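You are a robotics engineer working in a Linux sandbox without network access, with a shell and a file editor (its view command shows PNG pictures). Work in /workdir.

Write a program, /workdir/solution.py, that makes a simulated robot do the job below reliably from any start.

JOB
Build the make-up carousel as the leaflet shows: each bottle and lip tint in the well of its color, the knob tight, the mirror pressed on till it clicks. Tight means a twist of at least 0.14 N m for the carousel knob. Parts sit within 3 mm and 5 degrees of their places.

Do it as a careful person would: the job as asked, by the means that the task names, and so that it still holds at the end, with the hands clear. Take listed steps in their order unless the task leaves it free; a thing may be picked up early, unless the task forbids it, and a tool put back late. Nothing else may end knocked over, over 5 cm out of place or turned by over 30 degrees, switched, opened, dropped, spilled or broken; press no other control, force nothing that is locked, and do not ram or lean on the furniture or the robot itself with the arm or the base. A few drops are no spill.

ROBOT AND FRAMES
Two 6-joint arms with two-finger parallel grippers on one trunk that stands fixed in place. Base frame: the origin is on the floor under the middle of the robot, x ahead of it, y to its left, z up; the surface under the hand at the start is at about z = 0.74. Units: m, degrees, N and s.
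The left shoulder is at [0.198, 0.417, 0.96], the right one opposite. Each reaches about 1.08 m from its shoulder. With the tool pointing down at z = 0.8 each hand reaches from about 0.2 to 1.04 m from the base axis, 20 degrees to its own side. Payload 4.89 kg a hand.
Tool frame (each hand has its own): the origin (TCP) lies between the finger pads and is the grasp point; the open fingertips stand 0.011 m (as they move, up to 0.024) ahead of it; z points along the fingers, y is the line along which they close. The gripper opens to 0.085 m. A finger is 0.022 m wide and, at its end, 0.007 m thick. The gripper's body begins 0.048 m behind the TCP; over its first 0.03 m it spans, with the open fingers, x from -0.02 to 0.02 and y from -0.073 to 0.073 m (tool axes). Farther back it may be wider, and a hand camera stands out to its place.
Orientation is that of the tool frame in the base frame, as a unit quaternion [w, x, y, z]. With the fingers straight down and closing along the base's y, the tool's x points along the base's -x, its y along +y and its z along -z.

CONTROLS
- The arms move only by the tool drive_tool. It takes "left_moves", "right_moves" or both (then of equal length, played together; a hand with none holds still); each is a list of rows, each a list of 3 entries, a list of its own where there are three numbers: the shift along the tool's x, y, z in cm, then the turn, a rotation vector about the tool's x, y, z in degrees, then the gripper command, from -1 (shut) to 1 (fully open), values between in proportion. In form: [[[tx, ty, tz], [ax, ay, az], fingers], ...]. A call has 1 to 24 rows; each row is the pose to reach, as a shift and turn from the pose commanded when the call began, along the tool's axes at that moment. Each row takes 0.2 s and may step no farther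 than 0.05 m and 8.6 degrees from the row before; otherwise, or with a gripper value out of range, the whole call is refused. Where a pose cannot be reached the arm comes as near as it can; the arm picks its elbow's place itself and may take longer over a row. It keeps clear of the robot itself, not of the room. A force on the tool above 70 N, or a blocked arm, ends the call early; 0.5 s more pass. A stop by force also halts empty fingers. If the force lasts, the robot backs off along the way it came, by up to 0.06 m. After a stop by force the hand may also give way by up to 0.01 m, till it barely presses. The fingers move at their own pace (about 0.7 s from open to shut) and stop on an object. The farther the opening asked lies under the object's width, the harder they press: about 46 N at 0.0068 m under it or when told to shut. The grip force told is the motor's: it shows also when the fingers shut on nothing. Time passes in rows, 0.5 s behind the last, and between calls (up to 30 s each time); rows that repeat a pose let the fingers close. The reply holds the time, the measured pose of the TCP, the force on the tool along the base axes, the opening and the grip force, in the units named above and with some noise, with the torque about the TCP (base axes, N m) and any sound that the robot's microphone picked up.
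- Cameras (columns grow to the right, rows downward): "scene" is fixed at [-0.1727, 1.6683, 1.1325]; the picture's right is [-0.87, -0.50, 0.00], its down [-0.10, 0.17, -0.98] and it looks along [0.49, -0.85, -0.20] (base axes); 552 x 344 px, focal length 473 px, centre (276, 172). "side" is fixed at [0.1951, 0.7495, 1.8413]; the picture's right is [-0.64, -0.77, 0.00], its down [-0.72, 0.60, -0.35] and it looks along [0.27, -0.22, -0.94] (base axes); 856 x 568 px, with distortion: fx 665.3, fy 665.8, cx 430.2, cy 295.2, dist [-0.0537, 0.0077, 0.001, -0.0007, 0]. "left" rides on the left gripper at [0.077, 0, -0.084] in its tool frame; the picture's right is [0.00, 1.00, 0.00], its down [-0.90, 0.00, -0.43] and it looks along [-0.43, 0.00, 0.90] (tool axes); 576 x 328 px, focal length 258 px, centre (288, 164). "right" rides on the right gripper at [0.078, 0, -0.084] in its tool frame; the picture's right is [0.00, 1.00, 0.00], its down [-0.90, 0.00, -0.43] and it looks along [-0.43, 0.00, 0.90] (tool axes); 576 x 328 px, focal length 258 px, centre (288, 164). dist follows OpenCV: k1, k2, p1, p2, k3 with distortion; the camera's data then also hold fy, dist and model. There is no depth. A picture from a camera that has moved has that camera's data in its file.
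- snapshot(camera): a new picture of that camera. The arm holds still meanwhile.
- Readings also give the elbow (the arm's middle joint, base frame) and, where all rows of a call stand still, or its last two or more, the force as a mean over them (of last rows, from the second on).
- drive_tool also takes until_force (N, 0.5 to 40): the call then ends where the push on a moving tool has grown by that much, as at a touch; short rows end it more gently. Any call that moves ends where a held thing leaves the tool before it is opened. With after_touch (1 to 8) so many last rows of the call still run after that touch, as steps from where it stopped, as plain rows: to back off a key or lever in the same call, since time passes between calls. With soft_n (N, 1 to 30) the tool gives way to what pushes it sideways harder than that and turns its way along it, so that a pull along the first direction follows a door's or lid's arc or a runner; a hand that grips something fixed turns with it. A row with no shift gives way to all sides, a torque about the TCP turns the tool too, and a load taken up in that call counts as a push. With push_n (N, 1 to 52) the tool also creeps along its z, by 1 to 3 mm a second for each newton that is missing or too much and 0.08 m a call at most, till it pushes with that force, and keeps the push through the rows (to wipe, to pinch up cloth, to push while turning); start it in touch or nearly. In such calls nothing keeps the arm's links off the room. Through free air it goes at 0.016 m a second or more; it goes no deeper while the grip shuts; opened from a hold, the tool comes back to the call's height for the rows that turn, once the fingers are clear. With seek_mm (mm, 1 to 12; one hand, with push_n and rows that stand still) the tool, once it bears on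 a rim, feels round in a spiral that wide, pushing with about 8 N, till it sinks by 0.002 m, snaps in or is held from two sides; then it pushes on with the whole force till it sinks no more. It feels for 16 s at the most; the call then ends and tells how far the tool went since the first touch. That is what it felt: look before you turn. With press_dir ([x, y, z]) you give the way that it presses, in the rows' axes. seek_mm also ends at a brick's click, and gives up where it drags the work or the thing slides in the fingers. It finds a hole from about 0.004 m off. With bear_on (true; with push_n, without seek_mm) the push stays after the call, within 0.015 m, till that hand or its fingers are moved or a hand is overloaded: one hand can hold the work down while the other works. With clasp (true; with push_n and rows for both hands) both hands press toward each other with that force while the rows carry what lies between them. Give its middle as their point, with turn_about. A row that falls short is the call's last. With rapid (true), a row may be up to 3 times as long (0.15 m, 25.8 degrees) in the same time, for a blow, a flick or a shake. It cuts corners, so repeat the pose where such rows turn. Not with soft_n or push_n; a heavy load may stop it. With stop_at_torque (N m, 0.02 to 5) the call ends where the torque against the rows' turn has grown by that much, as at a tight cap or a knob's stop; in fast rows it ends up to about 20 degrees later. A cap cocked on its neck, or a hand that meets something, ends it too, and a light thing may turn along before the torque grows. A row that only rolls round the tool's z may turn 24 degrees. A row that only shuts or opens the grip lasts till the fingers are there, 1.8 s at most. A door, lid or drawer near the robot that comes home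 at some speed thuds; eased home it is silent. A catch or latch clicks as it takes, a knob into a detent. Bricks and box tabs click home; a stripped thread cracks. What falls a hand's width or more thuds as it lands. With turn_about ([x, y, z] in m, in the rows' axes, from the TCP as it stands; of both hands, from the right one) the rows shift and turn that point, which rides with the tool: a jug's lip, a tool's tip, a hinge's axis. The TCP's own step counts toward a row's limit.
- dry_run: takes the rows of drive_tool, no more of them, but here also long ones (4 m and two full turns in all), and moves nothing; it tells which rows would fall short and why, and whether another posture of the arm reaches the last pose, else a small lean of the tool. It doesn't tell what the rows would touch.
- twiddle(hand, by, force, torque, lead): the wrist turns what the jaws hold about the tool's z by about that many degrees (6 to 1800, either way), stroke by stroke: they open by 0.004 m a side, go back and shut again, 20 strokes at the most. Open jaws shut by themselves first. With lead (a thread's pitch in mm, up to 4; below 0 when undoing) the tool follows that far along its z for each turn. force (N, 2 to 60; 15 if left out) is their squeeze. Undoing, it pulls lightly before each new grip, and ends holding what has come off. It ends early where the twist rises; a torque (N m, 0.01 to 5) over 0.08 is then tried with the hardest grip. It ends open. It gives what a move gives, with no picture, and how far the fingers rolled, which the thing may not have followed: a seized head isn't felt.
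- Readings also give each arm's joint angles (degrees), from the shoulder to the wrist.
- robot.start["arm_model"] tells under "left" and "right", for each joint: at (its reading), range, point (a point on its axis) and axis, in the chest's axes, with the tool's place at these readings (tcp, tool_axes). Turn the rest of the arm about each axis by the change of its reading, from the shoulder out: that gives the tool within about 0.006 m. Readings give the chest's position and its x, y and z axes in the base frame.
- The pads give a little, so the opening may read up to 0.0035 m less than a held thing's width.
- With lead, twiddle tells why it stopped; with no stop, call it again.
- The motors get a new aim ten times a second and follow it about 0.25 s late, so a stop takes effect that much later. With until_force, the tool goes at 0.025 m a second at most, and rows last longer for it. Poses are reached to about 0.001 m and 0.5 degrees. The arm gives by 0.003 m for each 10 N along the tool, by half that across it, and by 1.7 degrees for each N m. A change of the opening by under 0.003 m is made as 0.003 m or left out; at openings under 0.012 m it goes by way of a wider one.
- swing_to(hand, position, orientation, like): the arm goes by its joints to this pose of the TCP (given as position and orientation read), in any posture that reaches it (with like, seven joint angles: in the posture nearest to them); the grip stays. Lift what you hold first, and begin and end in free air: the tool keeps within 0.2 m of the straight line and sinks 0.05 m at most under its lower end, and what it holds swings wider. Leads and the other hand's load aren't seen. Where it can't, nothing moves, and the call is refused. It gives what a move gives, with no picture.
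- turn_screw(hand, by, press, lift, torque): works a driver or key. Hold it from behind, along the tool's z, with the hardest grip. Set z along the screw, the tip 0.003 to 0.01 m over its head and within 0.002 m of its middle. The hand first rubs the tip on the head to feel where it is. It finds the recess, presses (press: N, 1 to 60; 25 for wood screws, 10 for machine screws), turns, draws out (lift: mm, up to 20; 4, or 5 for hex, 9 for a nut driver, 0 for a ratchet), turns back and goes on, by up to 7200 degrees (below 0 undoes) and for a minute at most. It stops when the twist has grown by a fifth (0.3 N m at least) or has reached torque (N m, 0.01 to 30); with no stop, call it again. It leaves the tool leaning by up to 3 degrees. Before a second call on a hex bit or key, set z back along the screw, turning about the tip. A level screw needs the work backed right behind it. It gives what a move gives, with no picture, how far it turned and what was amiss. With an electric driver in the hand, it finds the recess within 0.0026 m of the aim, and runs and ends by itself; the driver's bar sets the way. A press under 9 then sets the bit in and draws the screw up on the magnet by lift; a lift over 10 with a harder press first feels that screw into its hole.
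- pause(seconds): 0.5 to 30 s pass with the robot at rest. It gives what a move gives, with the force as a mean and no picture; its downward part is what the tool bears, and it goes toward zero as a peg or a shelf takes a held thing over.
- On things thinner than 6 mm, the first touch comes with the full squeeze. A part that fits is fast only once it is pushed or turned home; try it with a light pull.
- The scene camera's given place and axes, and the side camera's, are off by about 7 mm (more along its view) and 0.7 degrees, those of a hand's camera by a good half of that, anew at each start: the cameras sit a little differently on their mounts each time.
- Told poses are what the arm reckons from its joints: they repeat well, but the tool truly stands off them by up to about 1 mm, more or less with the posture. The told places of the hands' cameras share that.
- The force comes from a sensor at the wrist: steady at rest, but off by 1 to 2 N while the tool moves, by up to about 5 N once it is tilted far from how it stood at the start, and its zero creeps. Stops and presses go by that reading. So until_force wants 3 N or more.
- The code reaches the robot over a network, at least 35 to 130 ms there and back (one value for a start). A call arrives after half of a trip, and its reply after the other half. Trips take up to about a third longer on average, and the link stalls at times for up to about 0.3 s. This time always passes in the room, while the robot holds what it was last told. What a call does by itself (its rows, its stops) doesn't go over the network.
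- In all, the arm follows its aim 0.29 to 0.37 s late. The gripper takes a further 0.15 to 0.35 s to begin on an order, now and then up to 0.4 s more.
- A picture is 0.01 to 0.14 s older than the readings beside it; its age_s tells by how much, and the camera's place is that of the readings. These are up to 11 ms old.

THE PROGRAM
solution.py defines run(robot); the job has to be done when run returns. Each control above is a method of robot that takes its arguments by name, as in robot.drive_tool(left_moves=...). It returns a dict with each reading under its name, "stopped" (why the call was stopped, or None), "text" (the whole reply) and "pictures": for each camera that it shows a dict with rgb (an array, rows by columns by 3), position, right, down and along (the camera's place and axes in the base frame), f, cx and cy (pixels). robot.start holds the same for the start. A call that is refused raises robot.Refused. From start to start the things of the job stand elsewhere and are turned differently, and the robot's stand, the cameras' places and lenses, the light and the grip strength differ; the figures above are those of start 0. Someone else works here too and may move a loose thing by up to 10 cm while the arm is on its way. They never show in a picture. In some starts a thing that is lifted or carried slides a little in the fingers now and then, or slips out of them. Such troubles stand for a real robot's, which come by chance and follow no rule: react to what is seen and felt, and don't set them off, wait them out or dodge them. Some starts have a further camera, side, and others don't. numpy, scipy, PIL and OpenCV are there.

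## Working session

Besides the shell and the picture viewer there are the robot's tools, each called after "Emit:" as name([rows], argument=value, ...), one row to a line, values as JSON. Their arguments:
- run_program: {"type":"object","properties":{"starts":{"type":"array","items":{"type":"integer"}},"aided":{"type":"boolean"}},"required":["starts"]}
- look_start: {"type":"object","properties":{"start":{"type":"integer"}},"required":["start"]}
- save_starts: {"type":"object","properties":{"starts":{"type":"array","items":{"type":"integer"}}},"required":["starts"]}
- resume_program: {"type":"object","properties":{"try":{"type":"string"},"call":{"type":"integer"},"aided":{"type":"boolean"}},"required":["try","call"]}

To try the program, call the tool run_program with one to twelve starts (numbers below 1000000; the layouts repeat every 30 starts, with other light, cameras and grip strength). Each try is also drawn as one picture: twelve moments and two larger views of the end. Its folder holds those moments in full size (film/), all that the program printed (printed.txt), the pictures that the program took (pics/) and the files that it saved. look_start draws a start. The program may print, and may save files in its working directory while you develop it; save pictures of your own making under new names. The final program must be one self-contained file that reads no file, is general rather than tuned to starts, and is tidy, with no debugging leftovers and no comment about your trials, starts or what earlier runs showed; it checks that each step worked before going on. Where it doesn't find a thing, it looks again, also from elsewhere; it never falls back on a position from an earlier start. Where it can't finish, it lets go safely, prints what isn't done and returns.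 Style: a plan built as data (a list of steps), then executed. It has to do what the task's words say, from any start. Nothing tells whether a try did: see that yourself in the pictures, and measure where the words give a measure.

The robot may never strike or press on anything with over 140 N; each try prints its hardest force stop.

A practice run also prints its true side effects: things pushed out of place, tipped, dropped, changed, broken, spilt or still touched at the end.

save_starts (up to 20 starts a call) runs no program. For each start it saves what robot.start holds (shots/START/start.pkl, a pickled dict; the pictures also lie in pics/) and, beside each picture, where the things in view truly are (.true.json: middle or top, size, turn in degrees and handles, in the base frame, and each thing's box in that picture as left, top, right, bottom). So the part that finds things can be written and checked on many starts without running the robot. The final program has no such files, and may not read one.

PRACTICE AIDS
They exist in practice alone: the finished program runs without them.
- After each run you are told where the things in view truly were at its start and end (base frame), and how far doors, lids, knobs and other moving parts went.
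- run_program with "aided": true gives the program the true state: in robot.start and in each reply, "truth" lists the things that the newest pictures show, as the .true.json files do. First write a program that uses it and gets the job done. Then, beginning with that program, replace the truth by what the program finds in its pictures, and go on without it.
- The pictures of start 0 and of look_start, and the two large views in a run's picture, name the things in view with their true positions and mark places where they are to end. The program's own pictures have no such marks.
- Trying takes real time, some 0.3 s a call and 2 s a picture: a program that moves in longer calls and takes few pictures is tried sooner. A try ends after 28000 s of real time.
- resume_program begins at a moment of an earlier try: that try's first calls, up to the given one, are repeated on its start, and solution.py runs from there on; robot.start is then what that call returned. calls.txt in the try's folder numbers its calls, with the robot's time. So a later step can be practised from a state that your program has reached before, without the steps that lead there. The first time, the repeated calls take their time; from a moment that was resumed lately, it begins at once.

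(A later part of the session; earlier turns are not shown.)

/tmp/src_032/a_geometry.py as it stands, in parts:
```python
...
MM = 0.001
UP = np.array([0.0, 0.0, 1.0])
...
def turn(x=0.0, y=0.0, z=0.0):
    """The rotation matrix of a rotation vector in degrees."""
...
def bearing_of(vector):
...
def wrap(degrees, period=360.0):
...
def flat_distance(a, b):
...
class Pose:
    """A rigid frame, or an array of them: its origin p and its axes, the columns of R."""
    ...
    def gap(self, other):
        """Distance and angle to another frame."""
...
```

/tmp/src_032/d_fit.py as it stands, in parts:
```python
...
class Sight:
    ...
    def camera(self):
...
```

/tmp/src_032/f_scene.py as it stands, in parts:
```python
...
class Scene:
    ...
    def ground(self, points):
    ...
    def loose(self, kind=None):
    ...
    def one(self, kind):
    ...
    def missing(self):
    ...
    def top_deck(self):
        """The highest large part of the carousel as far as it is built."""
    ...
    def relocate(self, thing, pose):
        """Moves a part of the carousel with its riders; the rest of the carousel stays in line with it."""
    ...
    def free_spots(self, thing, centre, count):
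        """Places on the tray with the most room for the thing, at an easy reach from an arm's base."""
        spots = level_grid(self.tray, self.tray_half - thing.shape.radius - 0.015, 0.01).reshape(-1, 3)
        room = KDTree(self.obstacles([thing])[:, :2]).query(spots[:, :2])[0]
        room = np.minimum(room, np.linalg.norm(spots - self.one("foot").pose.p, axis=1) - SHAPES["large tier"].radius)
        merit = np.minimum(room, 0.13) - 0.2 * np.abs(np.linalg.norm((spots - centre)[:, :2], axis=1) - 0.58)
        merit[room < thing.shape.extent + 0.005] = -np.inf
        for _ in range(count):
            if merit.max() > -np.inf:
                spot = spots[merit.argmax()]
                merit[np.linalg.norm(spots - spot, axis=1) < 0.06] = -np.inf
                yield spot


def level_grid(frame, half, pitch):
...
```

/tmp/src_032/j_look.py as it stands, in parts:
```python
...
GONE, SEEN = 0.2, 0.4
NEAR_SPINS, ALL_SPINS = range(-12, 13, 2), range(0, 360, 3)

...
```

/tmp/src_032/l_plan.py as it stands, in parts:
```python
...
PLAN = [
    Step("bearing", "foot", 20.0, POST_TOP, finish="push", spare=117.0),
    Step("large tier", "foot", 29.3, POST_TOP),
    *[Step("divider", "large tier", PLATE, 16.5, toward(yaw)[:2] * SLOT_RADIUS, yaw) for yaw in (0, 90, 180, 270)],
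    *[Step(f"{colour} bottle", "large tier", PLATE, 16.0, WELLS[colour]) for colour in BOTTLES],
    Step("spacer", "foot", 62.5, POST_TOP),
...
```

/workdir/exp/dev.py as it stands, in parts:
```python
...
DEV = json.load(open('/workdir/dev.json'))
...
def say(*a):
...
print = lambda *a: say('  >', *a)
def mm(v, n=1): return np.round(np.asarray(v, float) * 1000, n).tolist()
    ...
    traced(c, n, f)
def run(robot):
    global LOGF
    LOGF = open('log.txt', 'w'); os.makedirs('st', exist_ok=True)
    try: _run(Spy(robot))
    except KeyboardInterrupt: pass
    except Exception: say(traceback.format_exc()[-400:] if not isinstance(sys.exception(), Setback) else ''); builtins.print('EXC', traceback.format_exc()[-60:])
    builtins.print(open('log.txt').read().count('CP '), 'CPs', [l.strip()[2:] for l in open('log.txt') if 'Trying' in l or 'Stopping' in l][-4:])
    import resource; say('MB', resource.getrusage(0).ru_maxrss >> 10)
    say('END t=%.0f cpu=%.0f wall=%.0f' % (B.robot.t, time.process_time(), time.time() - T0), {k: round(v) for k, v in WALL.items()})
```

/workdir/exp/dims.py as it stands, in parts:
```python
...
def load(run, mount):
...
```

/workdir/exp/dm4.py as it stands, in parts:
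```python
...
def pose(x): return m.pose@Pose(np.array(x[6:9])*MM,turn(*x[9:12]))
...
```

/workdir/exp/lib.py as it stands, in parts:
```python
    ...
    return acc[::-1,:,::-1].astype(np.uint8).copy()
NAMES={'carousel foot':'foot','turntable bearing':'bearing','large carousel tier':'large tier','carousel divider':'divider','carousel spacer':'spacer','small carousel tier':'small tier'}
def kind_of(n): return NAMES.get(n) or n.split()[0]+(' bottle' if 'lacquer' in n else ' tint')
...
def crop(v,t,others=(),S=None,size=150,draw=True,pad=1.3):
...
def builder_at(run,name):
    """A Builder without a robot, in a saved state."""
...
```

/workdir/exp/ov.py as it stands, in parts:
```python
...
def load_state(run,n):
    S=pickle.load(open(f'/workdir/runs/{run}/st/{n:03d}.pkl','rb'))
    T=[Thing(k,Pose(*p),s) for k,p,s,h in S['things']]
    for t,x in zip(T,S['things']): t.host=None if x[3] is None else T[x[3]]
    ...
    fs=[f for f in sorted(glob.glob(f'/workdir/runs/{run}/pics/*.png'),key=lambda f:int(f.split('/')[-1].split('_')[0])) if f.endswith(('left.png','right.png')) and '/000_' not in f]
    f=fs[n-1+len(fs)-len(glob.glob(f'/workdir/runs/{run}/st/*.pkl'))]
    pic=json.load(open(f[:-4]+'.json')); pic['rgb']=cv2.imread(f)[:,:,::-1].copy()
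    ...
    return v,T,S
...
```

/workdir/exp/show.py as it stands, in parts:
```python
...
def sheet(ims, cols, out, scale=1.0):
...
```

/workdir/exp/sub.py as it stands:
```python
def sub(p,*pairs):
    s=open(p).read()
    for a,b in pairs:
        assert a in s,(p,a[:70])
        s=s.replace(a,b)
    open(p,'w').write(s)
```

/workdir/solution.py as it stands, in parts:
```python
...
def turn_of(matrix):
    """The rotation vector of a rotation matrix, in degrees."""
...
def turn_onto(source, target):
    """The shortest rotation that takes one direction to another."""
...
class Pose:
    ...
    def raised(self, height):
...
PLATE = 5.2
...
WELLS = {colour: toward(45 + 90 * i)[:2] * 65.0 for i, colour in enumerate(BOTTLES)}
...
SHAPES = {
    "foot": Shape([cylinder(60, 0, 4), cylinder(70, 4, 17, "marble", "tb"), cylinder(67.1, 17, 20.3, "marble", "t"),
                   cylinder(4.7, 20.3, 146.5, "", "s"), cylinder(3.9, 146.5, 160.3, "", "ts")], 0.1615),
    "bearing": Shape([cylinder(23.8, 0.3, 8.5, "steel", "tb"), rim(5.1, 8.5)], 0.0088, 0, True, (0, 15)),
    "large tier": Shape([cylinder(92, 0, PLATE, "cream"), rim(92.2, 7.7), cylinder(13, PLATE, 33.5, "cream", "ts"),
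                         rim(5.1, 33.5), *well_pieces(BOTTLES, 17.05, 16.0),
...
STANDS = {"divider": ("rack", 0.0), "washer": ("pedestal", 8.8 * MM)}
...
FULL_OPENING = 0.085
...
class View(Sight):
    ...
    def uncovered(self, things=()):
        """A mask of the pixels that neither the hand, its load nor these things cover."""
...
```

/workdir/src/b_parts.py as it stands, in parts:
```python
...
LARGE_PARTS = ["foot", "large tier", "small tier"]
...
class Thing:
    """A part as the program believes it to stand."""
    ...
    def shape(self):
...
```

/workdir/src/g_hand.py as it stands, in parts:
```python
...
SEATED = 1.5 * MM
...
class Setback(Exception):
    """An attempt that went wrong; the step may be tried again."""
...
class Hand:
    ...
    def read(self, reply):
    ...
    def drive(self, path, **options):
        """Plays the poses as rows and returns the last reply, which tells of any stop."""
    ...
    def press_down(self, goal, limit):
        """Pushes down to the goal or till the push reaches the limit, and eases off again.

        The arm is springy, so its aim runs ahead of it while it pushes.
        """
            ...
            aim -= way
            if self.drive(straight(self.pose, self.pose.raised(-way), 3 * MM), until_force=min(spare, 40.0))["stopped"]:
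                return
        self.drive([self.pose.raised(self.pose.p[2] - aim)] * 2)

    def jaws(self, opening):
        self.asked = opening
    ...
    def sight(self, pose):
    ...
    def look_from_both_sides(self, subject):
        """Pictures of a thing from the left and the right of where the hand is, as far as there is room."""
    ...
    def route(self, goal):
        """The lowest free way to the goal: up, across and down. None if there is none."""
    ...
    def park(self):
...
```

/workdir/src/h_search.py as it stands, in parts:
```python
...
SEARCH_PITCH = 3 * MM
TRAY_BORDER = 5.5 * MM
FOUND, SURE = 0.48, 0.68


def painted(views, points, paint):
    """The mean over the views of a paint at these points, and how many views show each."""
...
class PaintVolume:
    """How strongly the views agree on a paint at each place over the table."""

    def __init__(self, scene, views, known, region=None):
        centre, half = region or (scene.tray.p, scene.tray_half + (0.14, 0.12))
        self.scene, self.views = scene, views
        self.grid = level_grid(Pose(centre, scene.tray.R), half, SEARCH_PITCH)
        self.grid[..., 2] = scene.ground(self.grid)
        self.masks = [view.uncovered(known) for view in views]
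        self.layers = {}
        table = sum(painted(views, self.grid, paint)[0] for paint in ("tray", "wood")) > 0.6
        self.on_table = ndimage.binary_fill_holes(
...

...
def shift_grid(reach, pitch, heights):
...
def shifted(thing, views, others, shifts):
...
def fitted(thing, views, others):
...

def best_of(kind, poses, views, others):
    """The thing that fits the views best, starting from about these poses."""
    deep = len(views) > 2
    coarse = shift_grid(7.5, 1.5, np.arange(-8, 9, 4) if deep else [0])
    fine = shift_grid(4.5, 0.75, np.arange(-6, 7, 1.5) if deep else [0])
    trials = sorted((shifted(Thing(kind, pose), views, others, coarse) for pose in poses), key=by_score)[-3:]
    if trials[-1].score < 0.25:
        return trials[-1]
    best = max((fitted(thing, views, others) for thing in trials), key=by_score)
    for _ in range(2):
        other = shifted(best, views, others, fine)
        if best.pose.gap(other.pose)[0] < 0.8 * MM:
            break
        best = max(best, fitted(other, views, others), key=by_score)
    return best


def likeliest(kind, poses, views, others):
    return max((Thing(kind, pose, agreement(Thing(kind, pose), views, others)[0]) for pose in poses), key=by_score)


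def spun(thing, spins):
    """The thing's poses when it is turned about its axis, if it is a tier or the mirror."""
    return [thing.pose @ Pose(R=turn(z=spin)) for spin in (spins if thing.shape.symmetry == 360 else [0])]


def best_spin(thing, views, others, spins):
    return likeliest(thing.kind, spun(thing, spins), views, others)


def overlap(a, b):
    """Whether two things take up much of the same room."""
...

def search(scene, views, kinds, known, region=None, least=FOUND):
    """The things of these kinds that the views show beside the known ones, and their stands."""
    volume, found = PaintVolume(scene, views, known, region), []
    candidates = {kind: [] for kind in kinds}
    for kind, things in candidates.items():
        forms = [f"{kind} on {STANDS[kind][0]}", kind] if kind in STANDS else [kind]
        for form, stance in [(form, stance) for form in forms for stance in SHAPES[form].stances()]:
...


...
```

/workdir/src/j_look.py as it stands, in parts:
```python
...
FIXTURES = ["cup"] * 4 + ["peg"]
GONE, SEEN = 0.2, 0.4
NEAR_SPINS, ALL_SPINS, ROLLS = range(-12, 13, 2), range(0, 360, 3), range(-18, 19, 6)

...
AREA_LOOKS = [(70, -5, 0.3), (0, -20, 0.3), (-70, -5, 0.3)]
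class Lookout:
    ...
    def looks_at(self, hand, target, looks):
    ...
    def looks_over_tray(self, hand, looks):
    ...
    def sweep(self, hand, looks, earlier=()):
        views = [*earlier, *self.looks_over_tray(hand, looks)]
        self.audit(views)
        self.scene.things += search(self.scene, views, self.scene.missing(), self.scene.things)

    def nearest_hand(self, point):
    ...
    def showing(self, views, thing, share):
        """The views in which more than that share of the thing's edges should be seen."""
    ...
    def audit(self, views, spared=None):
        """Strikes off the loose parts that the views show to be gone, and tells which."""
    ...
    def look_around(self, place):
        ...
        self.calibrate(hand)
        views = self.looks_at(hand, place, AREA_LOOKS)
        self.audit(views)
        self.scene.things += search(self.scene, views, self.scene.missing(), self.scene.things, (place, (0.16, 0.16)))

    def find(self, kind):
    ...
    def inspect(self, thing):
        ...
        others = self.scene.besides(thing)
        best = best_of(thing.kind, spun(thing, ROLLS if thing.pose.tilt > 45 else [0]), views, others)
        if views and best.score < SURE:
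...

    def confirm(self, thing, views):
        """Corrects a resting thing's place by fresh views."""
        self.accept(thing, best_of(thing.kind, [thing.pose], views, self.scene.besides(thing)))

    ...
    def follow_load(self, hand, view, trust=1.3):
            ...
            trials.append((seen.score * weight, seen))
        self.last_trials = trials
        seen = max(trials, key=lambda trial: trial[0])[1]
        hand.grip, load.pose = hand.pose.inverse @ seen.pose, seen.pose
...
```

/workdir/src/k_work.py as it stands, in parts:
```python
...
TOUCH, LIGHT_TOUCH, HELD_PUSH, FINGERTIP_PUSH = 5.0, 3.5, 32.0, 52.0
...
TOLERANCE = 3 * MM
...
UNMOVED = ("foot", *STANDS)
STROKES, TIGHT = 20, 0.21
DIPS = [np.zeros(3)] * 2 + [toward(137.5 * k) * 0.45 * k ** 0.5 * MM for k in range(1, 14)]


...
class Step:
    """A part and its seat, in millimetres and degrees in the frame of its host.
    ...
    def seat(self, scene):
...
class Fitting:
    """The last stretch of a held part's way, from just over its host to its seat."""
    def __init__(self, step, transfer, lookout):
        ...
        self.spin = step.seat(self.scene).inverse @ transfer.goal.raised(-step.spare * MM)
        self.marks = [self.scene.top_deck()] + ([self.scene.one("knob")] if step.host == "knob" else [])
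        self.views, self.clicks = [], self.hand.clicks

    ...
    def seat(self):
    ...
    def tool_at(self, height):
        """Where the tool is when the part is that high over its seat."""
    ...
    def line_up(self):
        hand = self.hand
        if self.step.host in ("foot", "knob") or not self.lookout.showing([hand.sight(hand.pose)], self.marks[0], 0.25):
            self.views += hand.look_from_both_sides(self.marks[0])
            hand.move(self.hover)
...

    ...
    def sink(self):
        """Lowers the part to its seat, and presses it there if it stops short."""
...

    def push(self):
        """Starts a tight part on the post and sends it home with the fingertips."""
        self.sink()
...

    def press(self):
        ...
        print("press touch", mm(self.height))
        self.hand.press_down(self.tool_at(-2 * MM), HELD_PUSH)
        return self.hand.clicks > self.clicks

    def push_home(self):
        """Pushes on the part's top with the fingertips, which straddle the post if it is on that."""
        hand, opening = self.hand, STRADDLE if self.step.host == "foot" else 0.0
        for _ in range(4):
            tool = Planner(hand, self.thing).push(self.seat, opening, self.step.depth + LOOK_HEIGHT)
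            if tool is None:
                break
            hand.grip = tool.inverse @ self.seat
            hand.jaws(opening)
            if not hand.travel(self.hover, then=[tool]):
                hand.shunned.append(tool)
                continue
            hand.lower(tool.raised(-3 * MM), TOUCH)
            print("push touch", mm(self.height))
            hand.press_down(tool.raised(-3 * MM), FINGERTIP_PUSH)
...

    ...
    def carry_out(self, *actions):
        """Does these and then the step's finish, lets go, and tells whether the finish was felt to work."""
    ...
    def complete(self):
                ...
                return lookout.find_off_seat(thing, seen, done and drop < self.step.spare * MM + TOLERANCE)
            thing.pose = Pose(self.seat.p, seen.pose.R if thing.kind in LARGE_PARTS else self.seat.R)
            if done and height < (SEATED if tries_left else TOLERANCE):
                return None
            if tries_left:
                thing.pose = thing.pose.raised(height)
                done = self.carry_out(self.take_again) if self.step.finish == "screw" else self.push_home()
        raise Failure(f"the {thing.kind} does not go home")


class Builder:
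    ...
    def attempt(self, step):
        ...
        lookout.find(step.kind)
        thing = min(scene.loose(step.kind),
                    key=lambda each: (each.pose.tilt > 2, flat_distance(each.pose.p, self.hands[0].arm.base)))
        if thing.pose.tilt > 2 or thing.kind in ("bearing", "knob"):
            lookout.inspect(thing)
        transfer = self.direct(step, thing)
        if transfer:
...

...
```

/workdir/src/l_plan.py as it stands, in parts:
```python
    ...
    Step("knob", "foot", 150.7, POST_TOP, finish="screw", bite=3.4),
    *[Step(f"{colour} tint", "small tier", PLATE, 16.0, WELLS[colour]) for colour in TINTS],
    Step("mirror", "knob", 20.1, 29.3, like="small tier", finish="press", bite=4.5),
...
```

View /workdir/pics/a.png

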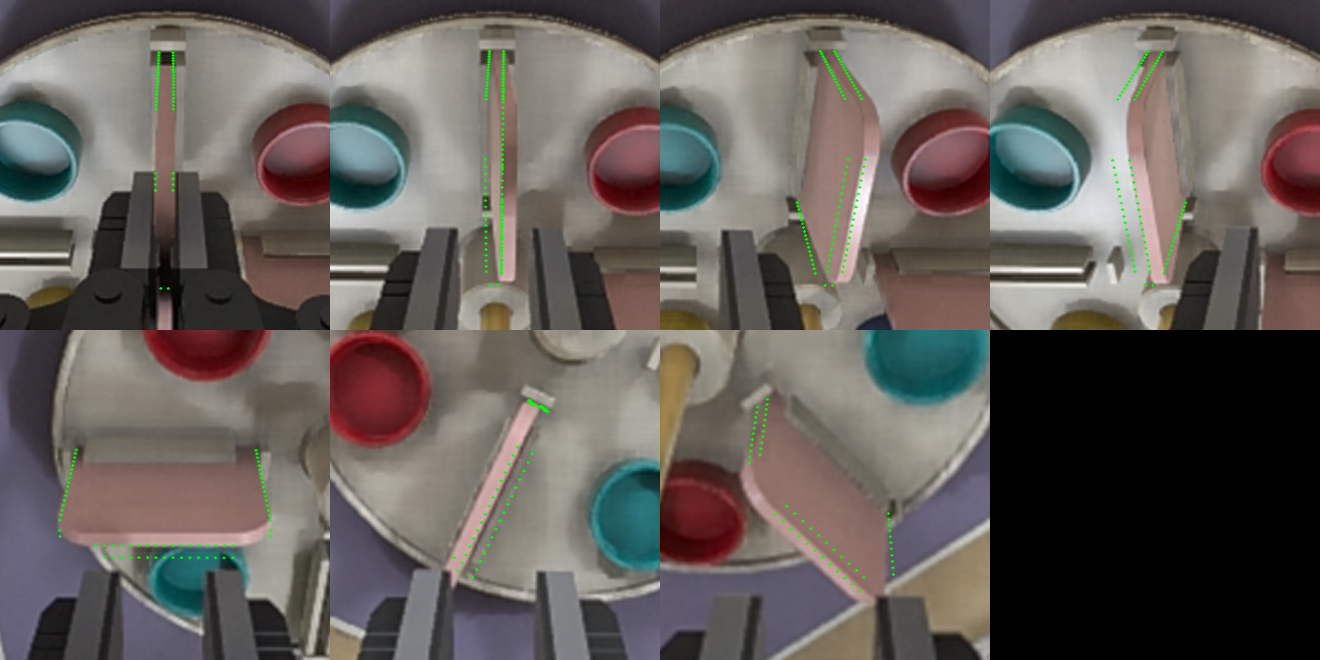

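```bash
cd /workdir/exp && export OMP_NUM_THREADS=1 OPENBLAS_NUM_THREADS=1 && cat > chk.py <<'E'
# usage: chk.py RUNPREFIX -> worst offsets of the seated parts by the last truth
from lib import *
for run in sorted(glob.glob('/workdir/runs/%s*'%sys.argv[1])):
    fs=sorted(glob.glob(run+'/st/*.pkl')); T={}
    if not fs: continue
    seen={}
    for f in fs[-12:]:
        TT=pickle.load(open(f,'rb'))['truth']; TT=TT['things'] if isinstance(TT,dict) else TT or []
        now=collections.defaultdict(list)
        for t in TT: now[kind_of(t['name'])].append(t)
        for k,v in now.items():
            if len(v)>=len(seen.get(k,[])): seen[k]=v
    if 'large tier' not in seen: print(run[-11:],'no truth'); continue
    P={k:Pose([*seen[k][0]['centre'][:2],0],turn(z=seen[k][0]['yaw'])) for k in ('foot','large tier','small tier') if k in seen}
    out=[]
    for k,v in seen.items():
        for t in v:
            S=[s for s in PLAN if s.kind==k and s.host in P]
            if not S: continue
            d=min(flat_distance(P[s.host]@(np.append(s.at,0)*MM),t['centre']) for s in S)*1e3
            if d>1.6 or t['tilt']>1.5: out.append('%s %.1f/%d'%(k.replace('divider','div'),d,t['tilt']))
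    print(run[-11:],'yaw',wrap(seen['small tier'][0]['yaw']-seen['large tier'][0]['yaw']) if 'small tier' in seen else '',out[:9])
E
python chk.py 032
```

```text
032_start30 yaw 0.0 []
032_start34 yaw 0.0 []
032_start35 yaw 1.0 []
032_start36 yaw 6.0 []
032_start37 yaw 0.0 []
032_start38 yaw -1.0 ['spacer 1.4/180']
032_start39 yaw 112.0 ['div 1.9/4', 'div 351.7/90', 'div 305.4/0', 'red bottle 175.9/0', 'teal bottle 251.3/0', 'yellow bottle 253.3/0', 'blue bottle 307.9/0', 'spacer 219.8/90', 'small tier 233.8/0']
032_start40 yaw 1.0 []
032_start44 yaw -1.0 []
032_start55 yaw 2.0 ['teal bottle 1.8/0']
```

```bash
cd /workdir/exp && export OMP_NUM_THREADS=1 OPENBLAS_NUM_THREADS=1 && cat > t1.py <<'E'
from lib import *
for s in (36,55,35):
    run='/workdir/runs/032_start%d'%s; last=None; out=[]
    for f in sorted(glob.glob(run+'/st/*.pkl'))[140:262]:
        S=pickle.load(open(f,'rb')); TT=S['truth']; TT=TT['things'] if isinstance(TT,dict) else TT or []
        d={kind_of(t['name']):t for t in TT}
        if all(k in d for k in LARGE_PARTS) and d['small tier']['centre'][2]>0.85 and flat_distance(d['small tier']['centre'],d['foot']['centre'])<0.01:
            B={k:bearing_of(p[1][:,0]) for k,p,_,_ in S['things']}
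            y=[int(d[k]['yaw']) for k in LARGE_PARTS]
            if y!=last: out.append('p%s %s bel %.0f/%.0f'%(f[-7:-4],y,B['large tier'],B['small tier'])); last=y
    print(s,out); print([l.split()[-1 if 0 else 6]+' '+' '.join(l.split()[7:]) for l in open(run+'/log.txt') if l.startswith('CP')][11:])
E
python t1.py; cd ..; ./lg 032_start36 130 | sed -n '/CP 11 /,/CP 12 /p'
```

```text
36 ['p167 [-135, -134, -133] bel -134/-134', 'p181 [-135, -134, -128] bel -133/-134', 'p196 [-136, -134, -128] bel -133/-128']
['pic=159 small tier', 'pic=171 washer', 'pic=183 knob', 'pic=198 pink tint', 'pic=207 orange tint', 'pic=220 purple tint', 'pic=229 brown tint', 'pic=242 mirror']
55 ['p152 [-90, -90, -91] bel -90/-91', 'p153 [-90, -90, -90] bel -90/-90', 'p197 [-90, -91, -90] bel -90/-90', 'p220 [-90, -91, -89] bel -90/-90']
['pic=144 small tier', 'pic=156 washer', 'pic=168 knob', 'pic=199 pink tint', 'pic=212 orange tint', 'pic=222 purple tint', 'pic=235 brown tint', 'pic=245 mirror']
35 ['p154 [-135, -135, -135] bel -135/-135', 'p183 [-136, -136, -135] bel -135/-135']
['pic=146 small tier', 'pic=158 washer', 'pic=170 knob', 'pic=185 pink tint', 'pic=194 orange tint', 'pic=204 purple tint', 'pic=213 brown tint', 'pic=223 mirror']
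CP 11 call 528 t=734 cpu=147 pic=159 small tier
take #528 small tier left c4 lean 7 world 8/8 tip [0,0,14.0] gap 6
seen small tier 0.83 [-0.19,-0.1,-0.01] [-0.1,0.1,-0.3] t0
#537 uf7.0 z=788.0 F=[-0.2,0,0.1] w=37.6 | 
seen small tier 0.82 [-0.07,0,-0.04] [0,0,0] t0
load p164 0.82 [-0.34,0.08,-0.48] [0,-0.1,0.1] w25.8 TRUE [0,1.0,0] t0/0
load p167 0.73 [-0.05,0.13,-0.15] [-0.1,0,-0.1] w25.8 TRUE [0,0,0] t0/0
host large tier 0.75 [-0.14,-0.16,-0.11] [0,0,-0.1]
#551 uf5.0 z=948.6 F=[0.5,0.1,0.2] w=25.8 | 
load p168 0.74 [0.02,-0.06,-0.11] [0,0,0] w25.8 TRUE [0,0,0] t0/0
host large tier 0.76 [-0.07,0.09,-0.07] [0,0,0]
#554 uf3.5 z=940.2 F=[0.4,0.1,-0.4] w=25.8 | 
#555 uf5.0 z=897.2 F=[0.2,0.4,-0.1] w=25.8 | 
#556 uf3.5 z=894.1 F=[-0.9,0.4,1.7] w=25.8 | r 7: TOUCH
> small tier touch 0.4
> seated small tier 0.77 [0.2,0.3,0.4] 0.4 True
CP 12 call 564 t=782 cpu=155 pic=171 washer
```

```bash
cd /workdir; ./lg 032_start36 130 | sed -n '/CP 12 /,/CP 13 /p'; ./lg 032_start35 130 | sed -n '/CP 12 /,/CP 13 /p' | tail -9
```

```text
CP 12 call 564 t=782 cpu=155 pic=171 washer
take #564 washer left c13 lean 0 world 0/0 tip [0,0,-3.0] gap 6
seen washer 0.82 [0.46,0.16,-1.01] [0,0,0] t0
#573 uf7.0 z=779.5 F=[0.2,-0.5,0.6] w=38.0 | 
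seen washer 0.78 [-0.08,0.01,0.2] [0,0,0] t0
load p176 0.6 [0.04,-0.03,0.12] [0,0,0] w24.7 
load p179 0.48 [0.05,0.32,0.15] [0,0,0] w24.7 
host small tier 0.75 [-0.02,0.18,-0.09] [0,0,0.1]
#587 uf5.0 z=933.2 F=[-0.2,-0.5,0.8] w=24.7 | 
load p180 0.46 [0.03,-0.08,0.08] [0,0,-0.1] w24.7 
host small tier 0.74 [0,0.08,-0.15] [0,0,0]
#590 uf3.5 z=924.0 F=[0.4,-1.0,0.5] w=24.7 | 
#591 uf3.5 z=920.9 F=[0.7,-0.5,1.0] w=24.7 | 
> washer touch 5.4
host small tier 0.75 [-0.49,0.39,0.14] [0,0,-5.9]
> seated washer 0.82 [0.1,0.4,-0.1] 5.4 True
CP 13 call 599 t=822 cpu=162 pic=183 knob
#541 uf5.0 z=934.4 F=[-0.6,-0.3,0.5] w=24.8 | 
load p167 0.51 [0.01,-0.03,0.01] [0,0,0] w24.8 
host small tier 0.78 [0.01,0.01,-0.06] [0,0,0]
#544 uf3.5 z=925.2 F=[-0.1,-1.0,0.4] w=24.8 | 
#545 uf3.5 z=922.3 F=[-0.9,0.3,0.6] w=24.8 | 
> washer touch 5.8
host small tier 0.79 [0,0.01,0.15] [0,0,0]
> seated washer 0.8 [0,0,0.3] 5.8 True
CP 13 call 553 t=788 cpu=132 pic=170 knob
```

```bash
cd /workdir; for s in 30 38 40 55 37; do echo == $s; ./lg 032_start$s 150 | grep -B4 -A3 -E "Trying again: the (fingers|bearing has|large tier has)" | grep -v "^seen"; done; for s in 36 37 39; do echo == $s;  ./lg 032_start$s 110 | grep -B3 -E "Trying again: the divider is no longer" ; done
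```

```text
== 30
#125 uf7.0 z=786.7 F=[1.6,-0.2,0.4] w=37.2 | 
load p35 0.85 [0.35,0.03,0] [-1.4,0.2,2.3] w26.0 TRUE [0,0,0] t0/0
#132 { z=906.6 F=[1.2,-0.2,0] w=0 | r 4: the held thing left the tool; the commanded pose is now the measured one
> Trying again: the large tier has slipped out of the fingers.
take #143 large tier left c19 lean -30 world 30/30 tip [3.0,3.0,16.0] gap 6
! accept the large tier is no longer where it was
== 38
#72 uf7.0 z=773.7 F=[0.3,1.2,0.4] w=59.0 | 
load p24 0.68 [0,0.08,-0.05] [0,0,0] w47.5 TRUE [1.0,0,-1.0] t0/0
#79 { z=945.7 F=[-0.2,1.1,0] w=0 | r 6: the held thing left the tool; the commanded pose is now the measured one
> Trying again: the bearing has slipped out of the fingers.
take #99 bearing left c17 lean -7 world 7/7 tip [0,0,3.0] gap 6
== 40
#77 uf7.0 z=769.2 F=[-0.3,-0.4,1.0] w=59.0 | 
load p26 0.7 [0.08,-0.12,0.18] [0,0,0] w47.9 TRUE [0,0,0] t17/18
#84 { z=920.3 F=[0.3,0,0.4] w=0 | r 5: the held thing left the tool; the commanded pose is now the measured one
> Trying again: the bearing has slipped out of the fingers.
take #104 bearing left c6 lean 8 world 8/7 tip [0,0,0] gap 6
== 55
#72 uf7.0 z=775.8 F=[-0.7,-0.1,-0.3] w=59.1 | 
! take the fingers have missed the bearing
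> Trying again: the fingers have missed the bearing.
take #95 bearing left c17 lean -7 world 8/7 tip [0,0,3.0] gap 6
== 37
#805 uf7.0 z=775.5 F=[0.7,-1.2,0.1] w=64.0 | 
#808 { z=776.1 F=[1.3,-0.7,0.7] w=0 | r 1: the held thing left the tool; the commanded pose is now the measured one
! take the fingers have missed the mirror
> Trying again: the fingers have missed the mirror.
take #828 mirror left c18 lean 60 world 36/60 tip [0,0,32.0] gap 6
== 36
seen divider 0.35 [3.05,-6.56,-0.45] [0,0,0.1] t0
! accept the divider is no longer where it was
! take the divider is no longer where it was
> Trying again: the divider is no longer where it was.
--
seen divider 0.40 [-0.17,0.07,0.66] [0,0,-0.5] t0
! accept the divider is no longer where it was
! take the divider is no longer where it was
> Trying again: the divider is no longer where it was.
== 37
seen divider 0.36 [6.14,-1.18,-3.76] [-0.1,0,-0.5] t0
! accept the divider is no longer where it was
! take the divider is no longer where it was
> Trying again: the divider is no longer where it was.
== 39
seen divider 0.19 [-1.05,-5.3,-0.01] [0,0,0] t0
! accept the divider is no longer where it was
! take the divider is no longer where it was
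> Trying again: the divider is no longer where it was.
```

```bash
cd /workdir/exp && export OMP_NUM_THREADS=1 OPENBLAS_NUM_THREADS=1 && cat > t1.py <<'E'
from ov import *
import re
ims=[]
for s in (36,37):
    run='032_start%d'%s; L=open(f'/workdir/runs/{run}/log.txt').read().split('\n')
    calls={n:pickle.load(open(f'/workdir/runs/{run}/st/{n:03d}.pkl','rb'))['call'] for n in range(30,120)}
    for i,l in enumerate(L):
        if l.startswith('  ! accept the divider'):
            c=int(re.search(r'#(\d+)',[x for x in L[:i] if x.startswith('  take')][-1]).group(1))
            ns=[n for n in calls if calls[n]>c][:3]; VS=[load_state(run,n) for n in ns]; v,T,S=VS[0]
            t=min([x for x in T if x.kind=='divider'],key=lambda x:flat_distance(x.pose.p,v.tool.p)); O=[x for x in T if x is not t]; V=[x[0] for x in VS]
            TT=S['truth']; TT=TT['things'] if isinstance(TT,dict) else TT
            tt=min(TT,key=lambda x:flat_distance(x['centre'],t.pose.p))
            b=best_of('divider',[t.pose@Pose(R=turn(x=a)) for a in (0,-4,4)],V,O)
            print(s,ns,[round(best_of('divider',[t.pose@Pose(R=turn(x=a))],V,O).score,2) for a in (0,-4,4)],round(b.score,2),round(b.pose.tilt,1),tt['tilt'],mm(tt['centre']-t.middle,0),mm(tt['centre']-b.middle,0))
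            ims+=[crop(v,t,O,size=260) for v in V]
sheet(ims,3,'/workdir/pics/a.png')
E
python t1.py
```

```text
36 [69, 70, 71] [np.float64(0.37), np.float64(0.32), np.float64(0.33)] 0.37 0.0 0 [2.0, -3.0, -2.0] [-2.0, 4.0, 6.0]
36 [74, 75, 76] [np.float64(0.39), np.float64(0.32), np.float64(0.34)] 0.39 0.0 0 [-3.0, 2.0, 6.0] [-3.0, 3.0, 9.0]
37 [59, 60, 61] [np.float64(0.36), np.float64(0.4), np.float64(0.38)] 0.38 4.0 0 [2.0, -2.0, -0.0] [2.0, 2.0, 4.0]
```

View /workdir/pics/a.png

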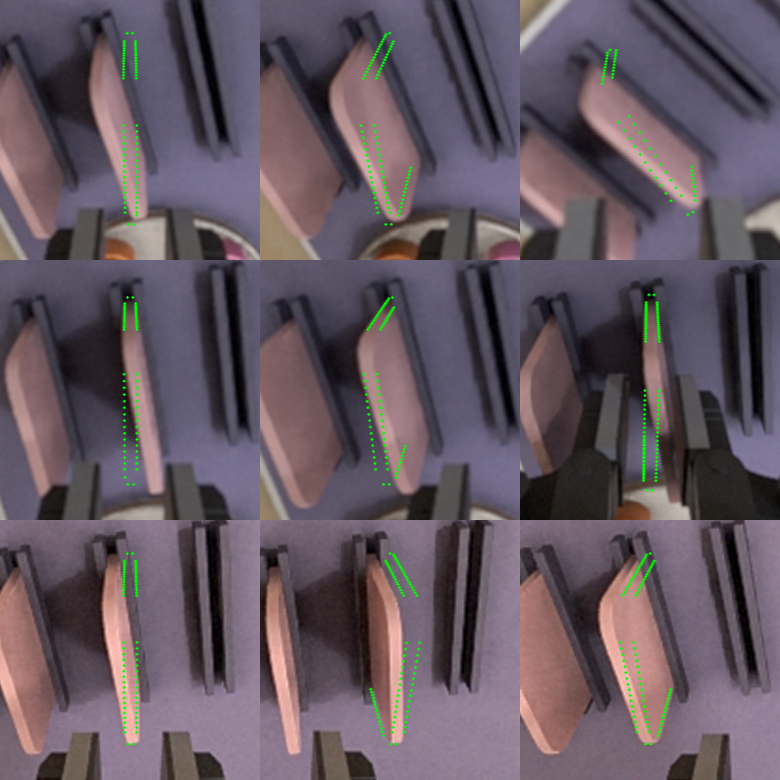

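```bash
cd /workdir/exp && export OMP_NUM_THREADS=1 OPENBLAS_NUM_THREADS=1 && python - <<'E'
from sub import sub
sub('../src/h_search.py',
('''def best_of(kind, poses, views, others):''','''def wobbles(thing):
    """The thing turned a little about those of its axes about which it can be, and would look, different."""
    tipped = thing.pose.tilt > 2
    axes = thing.pose.R.T[[tipped or thing.kind == "divider", tipped, thing.shape.symmetry > 0]]
    return [Thing(thing.kind, thing.pose.turned(turn(*axis * angle), thing.middle))
            for axis in axes for angle in (-12, -8, -4, 4, 8, 12)]


def best_of(kind, poses, views, others):'''),
('''        best = max(best, fitted(other, views, others), key=by_score)
    return best
''','''        best = max(best, fitted(other, views, others), key=by_score)
    for _ in range(3):
        turned = [shifted(thing, views, others, near) for thing in wobbles(best) if 0.3 < best.score < SURE]
        other = max([best, *turned], key=by_score)
        if other is best:
            break
        best = max(other, fitted(other, views, others), key=by_score)
    return best
'''),
('''    coarse = shift_grid(7.5, 1.5, np.arange(-8, 9, 4) if deep else [0])
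    fine = shift_grid(4.5, 0.75, np.arange(-6, 7, 1.5) if deep else [0])
''','''    coarse = shift_grid(7.5, 1.5, np.arange(-8, 9, 4) if deep else [0])
    fine = shift_grid(4.5, 0.75, np.arange(-6, 7, 1.5) if deep else [0])
    near = shift_grid(3, 1, np.arange(-6, 7, 2) if deep else [0])
'''),
('''def spun(thing, spins):
    """The thing's poses when it is turned about its axis, if it is a tier or the mirror."""
    return [thing.pose @ Pose(R=turn(z=spin)) for spin in (spins if thing.shape.symmetry == 360 else [0])]


def best_spin(thing, views, others, spins):
    return likeliest(thing.kind, spun(thing, spins), views, others)
''','''def best_spin(thing, views, others, spins):
    """The thing as the views show it to be turned about its axis, if it is a tier or the mirror."""
    spins = spins if thing.shape.symmetry == 360 else [0]
    return likeliest(thing.kind, [thing.pose @ Pose(R=turn(z=spin)) for spin in spins], views, others)
'''))
sub('../src/j_look.py',
("spun(thing, ROLLS if thing.pose.tilt > 45 else [0])","[thing.pose]"),
("NEAR_SPINS, ALL_SPINS, ROLLS = range(-12, 13, 2), range(0, 360, 3), range(-18, 19, 6)","NEAR_SPINS, ALL_SPINS = range(-12, 13, 2), range(0, 360, 3)"),
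("        self.last_trials = trials\n",""))
E
cat > t1.py <<'E'
from ov import *
def tr(S):
    TT=S['truth']; return TT['things'] if isinstance(TT,dict) else TT
for run,ns,kind in [('032_start36',[69,70,71],'divider'),('032_start36',[74,75,76],'divider'),('032_start37',[59,60,61],'divider'),('032_start39',[63,64,65],'divider'),('032_start39',[66,67,68],'divider'),('032_start36',[243,244,245],'mirror'),('032_start36',[246,247,248],'mirror')]:
    VS=[load_state(run,n) for n in ns]; v,T,S=VS[0]; V=[x[0] for x in VS]
    t=min([x for x in T if x.kind==kind],key=lambda x:flat_distance(x.pose.p,v.camera@(UP*0.15))); O=[x for x in T if x is not t]
    if kind=='mirror' and t.pose.R[2,1]<0: t.pose=t.pose@Pose(R=turn(z=180))
    t0=time.time(); b=best_of(kind,[t.pose],V,O); tt=min(tr(S),key=lambda x:flat_distance(x['centre'],t.pose.p))
    print(run,ns,'%.2f tilt %.1f roll %.1f'%(b.score,b.pose.tilt,np.degrees(np.arcsin(b.pose.R[2,0]))),tt['tilt'],mm(tt['centre']-b.middle,0),'yaw err %.1f'%wrap(bearing_of(b.pose.R[:,0])-tt['yaw'],180),'%.1fs'%(time.time()-t0))
# glass-up mirror
VS=[load_state('032_start36',n) for n in (263,264,265)]; b=builder_at('032_start36','st/265'); V=[x[0] for x in VS]
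f=search(b.scene,V,['mirror'],b.scene.things,(b.scene.one('foot').pose.p*[1,1,0]+UP*0.748,(0.2,0.2)))
print([(x.kind,round(x.score,2),round(x.pose.tilt),round(x.pose.R[2,1],2)) for x in f])
if f: sheet([crop(v,f[0],b.scene.things,size=260) for v in V],3,'/workdir/pics/a.png')
E
python t1.py; cat mem.py | head -30
```

```text
032_start36 [69, 70, 71] 0.78 tilt 0.0 roll 0.0 0 [0.0, 0.0, -0.0] yaw err 0.2 0.6s
032_start36 [74, 75, 76] 0.73 tilt 0.0 roll 0.0 0 [-0.0, -1.0, 0.0] yaw err 0.2 0.6s
032_start37 [59, 60, 61] 0.63 tilt 0.0 roll 0.0 0 [3.0, 3.0, 0.0] yaw err 0.2 0.9s
032_start39 [63, 64, 65] 0.58 tilt 4.2 roll 0.3 4 [-0.0, -1.0, -0.0] yaw err 0.4 1.1s
032_start39 [66, 67, 68] 0.69 tilt 4.7 roll 0.6 4 [-1.0, -0.0, 0.0] yaw err -0.2 0.6s
032_start36 [243, 244, 245] 0.68 tilt 91.0 roll -13.4 0 [157.0, 305.0, 62.0] yaw err -33.9 1.4s
032_start36 [246, 247, 248] 0.76 tilt 91.0 roll -13.6 0 [157.0, 306.0, 63.0] yaw err -34.1 1.3s
[('mirror', np.float64(0.61), 106, np.float64(-0.96))]
import resource
print('start',rss())
from ov import *
print('import',rss())
for n in (100,130,140):
    v,T,S=load_state('031_start33',n); R=[t for t in T if t.kind=='large tier'][0].pose.R; print(n,np.abs(R.T@R-np.eye(3)).max())
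b=builder_at('031_start33','cp00'); V=[load_state('031_start33',n)[0] for n in range(3,17)]
cam=b.hands[0].camera
for v in V: v.device=cam; v.raw=None
print('views',rss()); sc=b.scene; t0=time.time()
sc.things=search(sc,V,LARGE_PARTS,[],least=0.2); print('large',rss(),time.time()-t0)
for kinds in (["divider"] * 4, None, FIXTURES):
    sc.things += search(sc, V, kinds or sc.missing(), sc.things); print(rss(),time.time()-t0)
print(sc.missing(),[round(float(t.score),2) for t in sc.things])
print({k:(v.nbytes//1024,v.dtype) for k,v in vars(V[0]).items() if hasattr(v,'nbytes')},len(V[0].paints),V[0].paints['gold'].dtype)
```

```bash
cd /workdir/exp && export OMP_NUM_THREADS=1 OPENBLAS_NUM_THREADS=1 && python - <<'E'
from sub import sub
sub('../src/h_search.py',
('''    for _ in range(2):
        other = shifted(best, views, others, fine)
        if best.pose.gap(other.pose)[0] < 0.8 * MM:
            break
        best = max(best, fitted(other, views, others), key=by_score)
    for _ in range(3):
        turned = [shifted(thing, views, others, near) for thing in wobbles(best) if 0.3 < best.score < SURE]
        other = max([best, *turned], key=by_score)
        if other is best:
            break
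        best = max(other, fitted(other, views, others), key=by_score)
    return best
''','''    for _ in range(4):
        turned = [shifted(thing, views, others, near) for thing in wobbles(best) if 0.3 < best.score < SURE]
        other = max([shifted(best, views, others, fine), *turned], key=by_score)
        if other not in turned and best.pose.gap(other.pose)[0] < 0.8 * MM:
            break
        other = fitted(other, views, others)
        if other.score < best.score + 0.005:
            break
        best = other
    return best
'''))
E
python t1.py; time python mem.py 2>&1 | tail -6
```

```text
032_start36 [69, 70, 71] 0.81 tilt 0.0 roll 0.0 0 [-1.0, -1.0, 1.0] yaw err 0.3 0.6s
032_start36 [74, 75, 76] 0.73 tilt 0.0 roll 0.0 0 [-0.0, -1.0, 1.0] yaw err 0.2 0.6s
032_start37 [59, 60, 61] 0.80 tilt 0.0 roll 0.0 0 [0.0, 0.0, 0.0] yaw err 0.1 0.9s
032_start39 [63, 64, 65] 0.58 tilt 4.2 roll 0.2 4 [-0.0, -1.0, -0.0] yaw err 0.4 1.0s
032_start39 [66, 67, 68] 0.69 tilt 4.7 roll 0.6 4 [-1.0, -0.0, 0.0] yaw err -0.2 0.6s
032_start36 [243, 244, 245] 0.68 tilt 91.0 roll -13.4 0 [157.0, 305.0, 62.0] yaw err -33.9 1.6s
032_start36 [246, 247, 248] 0.76 tilt 91.0 roll -13.6 0 [157.0, 306.0, 63.0] yaw err -34.1 1.4s
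[('mirror', np.float64(0.6), 107, np.float64(-0.96))]
large (255, 255) 9.847436428070068
(255, 255) 13.154035091400146
(259, 259) 39.20025610923767
(259, 259) 42.232091188430786
[] [0.86, 0.82, 0.78, 0.82, 0.0, 0.82, 0.0, 0.74, 0.0, 0.74, 0.0, 0.85, 0.83, 0.81, 0.8, 0.8, 0.8, 0.8, 0.79, 0.79, 0.79, 0.74, 0.0, 0.71, 0.63, 0.62, 0.59, 0.53, 0.5]
{'centre': (0, dtype('float64')), 'size': (0, dtype('int64')), 'channels': (2214, dtype('float32')), 'colour': (1107, dtype('float16')), 'edge_maps': (2214, dtype('uint8'))} 18 uint8
real	0m43.131s
user	0m43.357s
sys	0m0.378s
```

```bash
cd /workdir/exp && export OMP_NUM_THREADS=1 OPENBLAS_NUM_THREADS=1 && python - <<'E'
from sub import sub
sub('../src/h_search.py',
('''    """How strongly the views agree on a paint at each place over the table."""

    def __init__(self, scene, views, known, region=None):
        centre, half = region or (scene.tray.p, scene.tray_half + (0.14, 0.12))
        self.scene, self.views = scene, views
        self.grid = level_grid(Pose(centre, scene.tray.R), half, SEARCH_PITCH)
        self.grid[..., 2] = scene.ground(self.grid)
        self.masks = [view.uncovered(known) for view in views]
        self.layers = {}
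        table''','''    """How strongly the views agree on a paint at each place over the table, or over a large part."""

    def __init__(self, scene, views, known, region=None, deck=None):
        self.scene, self.views, self.layers = scene, views, {}
        self.masks = [view.uncovered([thing for thing in known if not (deck and thing.kind in LARGE_PARTS)])
                      for view in views]
        if deck:
            centre = deck.pose.p + UP * DECK_LEVELS[deck.kind]
            self.grid = level_grid(Pose(centre, scene.tray.R), [deck.shape.radius + 0.015] * 2, SEARCH_PITCH)
            self.on_table = np.linalg.norm(self.grid - centre, axis=-1) < deck.shape.radius + 0.015
            return
        centre, half = region or (scene.tray.p, scene.tray_half + (0.14, 0.12))
        self.grid = level_grid(Pose(centre, scene.tray.R), half, SEARCH_PITCH)
        self.grid[..., 2] = scene.ground(self.grid)
        table'''),
('''FOUND, SURE = 0.48, 0.68
''','''FOUND, SURE = 0.48, 0.68
# About how high over a large part's underside a thing that has fallen onto it comes to lie.
DECK_LEVELS = {"foot": 22 * MM, "large tier": 12 * MM, "small tier": 12 * MM}
'''),
('''def search(scene, views, kinds, known, region=None, least=FOUND):''','''def search(scene, views, kinds, known, region=None, least=FOUND, deck=None):'''),
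("PaintVolume(scene, views, known, region), []","PaintVolume(scene, views, known, region, deck), []"),
('''if kind in STANDS else [kind]''','''if kind in STANDS and not deck else [kind]'''),
('''    tipped = thing.pose.tilt > 2
''','''    tipped = thing.pose.tilt > 2 or thing.shape.symmetry == 360
'''))
sub('../src/j_look.py',
('''        views = [*earlier, *self.looks_over_tray(hand, looks)]
        self.audit(views)
        self.scene.things += search(self.scene, views, self.scene.missing(), self.scene.things)
''','''        self.take_stock([*earlier, *self.looks_over_tray(hand, looks)])

    def take_stock(self, views, region=None):
        """Strikes off what is gone, and looks for what is missing: on the table, then on the large parts."""
        scene = self.scene
        self.audit(views)
        for deck in [None] + [thing for thing in scene.things if thing.kind in LARGE_PARTS]:
            if scene.missing() and views and (deck is None or len(self.showing(views, deck, 0.2)) > 1):
                scene.things += search(scene, views, scene.missing(), scene.things, region, FOUND, deck)
'''),
('''        views = self.looks_at(hand, place, AREA_LOOKS)
        self.audit(views)
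        self.scene.things += search(self.scene, views, self.scene.missing(), self.scene.things, (place, (0.16, 0.16)))
''','''        self.take_stock(self.looks_at(hand, place, AREA_LOOKS), (place, (0.2, 0.2)))
'''))
sub('../src/f_scene.py',
('''        merit[room < thing.shape.extent + 0.005] = -np.inf
''','''        merit[room < thing.shape.extent + 0.005] = -np.inf
        merit -= 0.05 * (np.linalg.norm((spots - thing.middle)[:, :2], axis=1) < 0.05)
'''))
sub('../src/g_hand.py',
('''        """Pushes down to the goal or till the push reaches the limit, and eases off again.
''','''        """Pushes down to the goal or till the push reaches the limit, eases off, and tells how far above it the hand is.
'''),
('''until_force=min(spare, 40.0))["stopped"]:
                return
        self.drive([self.pose.raised(self.pose.p[2] - aim)] * 2)
''','''until_force=min(spare, 40.0))["stopped"]:
                return self.pose.p[2] - goal.p[2]
        self.drive([self.pose.raised(self.pose.p[2] - aim)] * 2)
        return self.pose.p[2] - goal.p[2]
'''))
sub('../src/k_work.py',
('''        self.hand.press_down(self.tool_at(-2 * MM), HELD_PUSH)
        return self.hand.clicks > self.clicks
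''','''        if self.hand.press_down(self.tool_at(-2 * MM), HELD_PUSH) < 2 * MM and self.hand.clicks == self.clicks:
            raise Setback(f"the {self.step.kind} has missed its pin")
        return self.hand.clicks > self.clicks
'''),
('''    def push(self):
''','''    def align(self):
        """Lowers the part into its well, and then by it turns the small tier like the large one."""
        hand, tier = self.hand, self.scene.one(self.step.host)
        self.sink()
        error = turn_of(self.scene.one("large tier").pose.R @ tier.pose.R.T)[2]
        print("align", round(error, 1))
        if abs(error) > 2.5:
            start, reach = hand.pose, np.clip(error + WELL_PLAY * np.sign(error), -15, 15)
            hand.drive([start.turned(turn(z=angle), tier.pose.p) for angle in np.linspace(0, reach, 10)[1:]], until_force=4.0)
            turned = turn_of(hand.pose.R @ start.R.T)[2]
            self.scene.relocate(tier, tier.pose @ Pose(R=turn(z=turned - np.clip(turned, -WELL_PLAY, WELL_PLAY))))
        return True

    def push(self):
'''),
("STROKES, TIGHT = 20, 0.21\n","STROKES, TIGHT = 20, 0.21\nWELL_PLAY = 1.0\n"),
('''        self.marks = [self.scene.top_deck()] + ([self.scene.one("knob")] if step.host == "knob" else [])
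''','''        self.deck = self.scene.top_deck()
        self.marks = [self.scene.one("large tier")] if step.finish == "align" else []
        self.marks += [self.deck] + ([self.scene.one("knob")] if step.host == "knob" else [])
'''),
("[hand.sight(hand.pose)], self.marks[0], 0.25):\n            self.views += hand.look_from_both_sides(self.marks[0])","[hand.sight(hand.pose)], self.deck, 0.25):\n            self.views += hand.look_from_both_sides(self.deck)"),
('''            if done and height < (SEATED if tries_left else TOLERANCE):
                return None
            if tries_left:
                thing.pose = thing.pose.raised(height)
                done = self.carry_out(self.take_again) if self.step.finish == "screw" else self.push_home()
''','''            is_down = done and height < (SEATED if tries_left else TOLERANCE)
            if is_down and (seen.pose.tilt < 2.5 or not tries_left):
                return None
            if tries_left:
                thing.pose = thing.pose.raised(height)
                done = self.carry_out(self.take_again) if is_down or self.step.finish == "screw" else self.push_home()
'''),
('''            thing.pose = Pose(self.seat.p, seen.pose.R if thing.kind in LARGE_PARTS else self.seat.R)
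''','''            if thing.kind in LARGE_PARTS:
                thing.pose = Pose(self.seat.p, turn_onto(seen.pose.axis, UP) @ seen.pose.R)
'''),
('''        thing = min(scene.loose(step.kind),
                    key=lambda each: (each.pose.tilt > 2, flat_distance(each.pose.p, self.hands[0].arm.base)))
        if thing.pose.tilt > 2 or thing.kind in ("bearing", "knob"):
''','''        thing = min(scene.loose(step.kind),
                    key=lambda each: (flat_distance(each.middle, scene.one("foot").pose.p) > SHAPES["large tier"].radius,
                                      each.pose.tilt > 2, flat_distance(each.middle, self.hands[0].arm.base)))
        if thing.pose.tilt > 2 or thing.score < DOUBTFUL or thing.kind in ("bearing", "knob"):
'''))
sub('../src/j_look.py',("GONE, SEEN = 0.2, 0.4","GONE, SEEN, DOUBTFUL = 0.2, 0.4, 0.58"))
sub('../src/l_plan.py',('"small tier", PLATE, 16.0, WELLS[colour])','"small tier", PLATE, 16.0, WELLS[colour], finish="align")'))
sub('dev.py',('''def run(robot):
    global LOGF''','''_arrive, _seat = Fitting.arrive, Step.seat
DROPS = {}
def d_arrive(self):
    i = [k for k, s in enumerate(PLAN) if s is self.step][0]; hand = self.hand
    if i in DROPS and hand.load:
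        share = DROPS.pop(i); hand.partner.park(); path = hand.route(self.hover)
        if path:
            k = min(len(path) - 1, int(share * len(path))); hand.drive(path[:k - 3]) if k > 3 else 0
            rows = path[max(0, k - 3):k + 4]; rows += rows[-1:] * 2
            kw = hand.rows(rows); j = min(k, 3)
            for r in list(kw.values())[0][j:]: r[2] = float(min(1, 2 * (hand.opening + 0.012) / FULL_OPENING - 1))
            hand.read(hand.robot.drive_tool(**kw)); say('  DROP', hand.load.kind, '%d/%d' % (k, len(path)), mm(hand.load.middle, 0))
            load, hand.load = hand.load, None; hand.jaws(0.0); hand.load, hand.has_lost_hold = load, True
            raise Setback('forced drop of ' + load.kind)
    _arrive(self)
Fitting.arrive = d_arrive
def d_seat(self, scene):
    P = _seat(self, scene)
    return P @ Pose(R=turn(z=DEV.get('twist', 0))) if self.kind == 'small tier' else P
Step.seat = d_seat
def run(robot):
    rng = np.random.default_rng(int(abs(sum(robot.start['right_position']) * 1e4)) + int(np.sum(robot.start['pictures']['left']['rgb'][::50, ::50])))
    for group in DEV.get('drops', []): DROPS[int(rng.choice(group))] = rng.uniform(0.1, 0.9)
    global LOGF'''))
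E
cd .. && echo '{"text":200,"twist":7,"drops":[[2,3,4,5],[6,7,8,9,10],[12,13],[14,15,16,17,18]]}' > dev.json && ./build.sh exp/dev.py && python -c "
import ast;ast.parse(open('solution.py').read())" && cd exp && time python plan.py 032_start30,032_start34 45 2>&1 | tail -20
```

```text
032_start30 23s
 STAGE knob t0: left c16/11 world 23/23 tip [3.0, -3.0, 5.0] gaps 6/6 goal t0 0.8s
 mirror t96: right c60/28 world 42/55 tip [3.0, 4.0, 34.0] gaps 6/6 goal t0 2.0s
032_start34 20s
 STAGE mirror t96: left c53/29 world 12/14 tip [6.0, -1.0, 34.0] gaps 6/6 goal t97 3.2s
 mirror t97: left c58/2 world 45/52 tip [0.0, 1.0, 33.0] gaps 6/6 goal t0 0.5s
real	0m43.642s
user	0m40.485s
sys	0m2.587s
```

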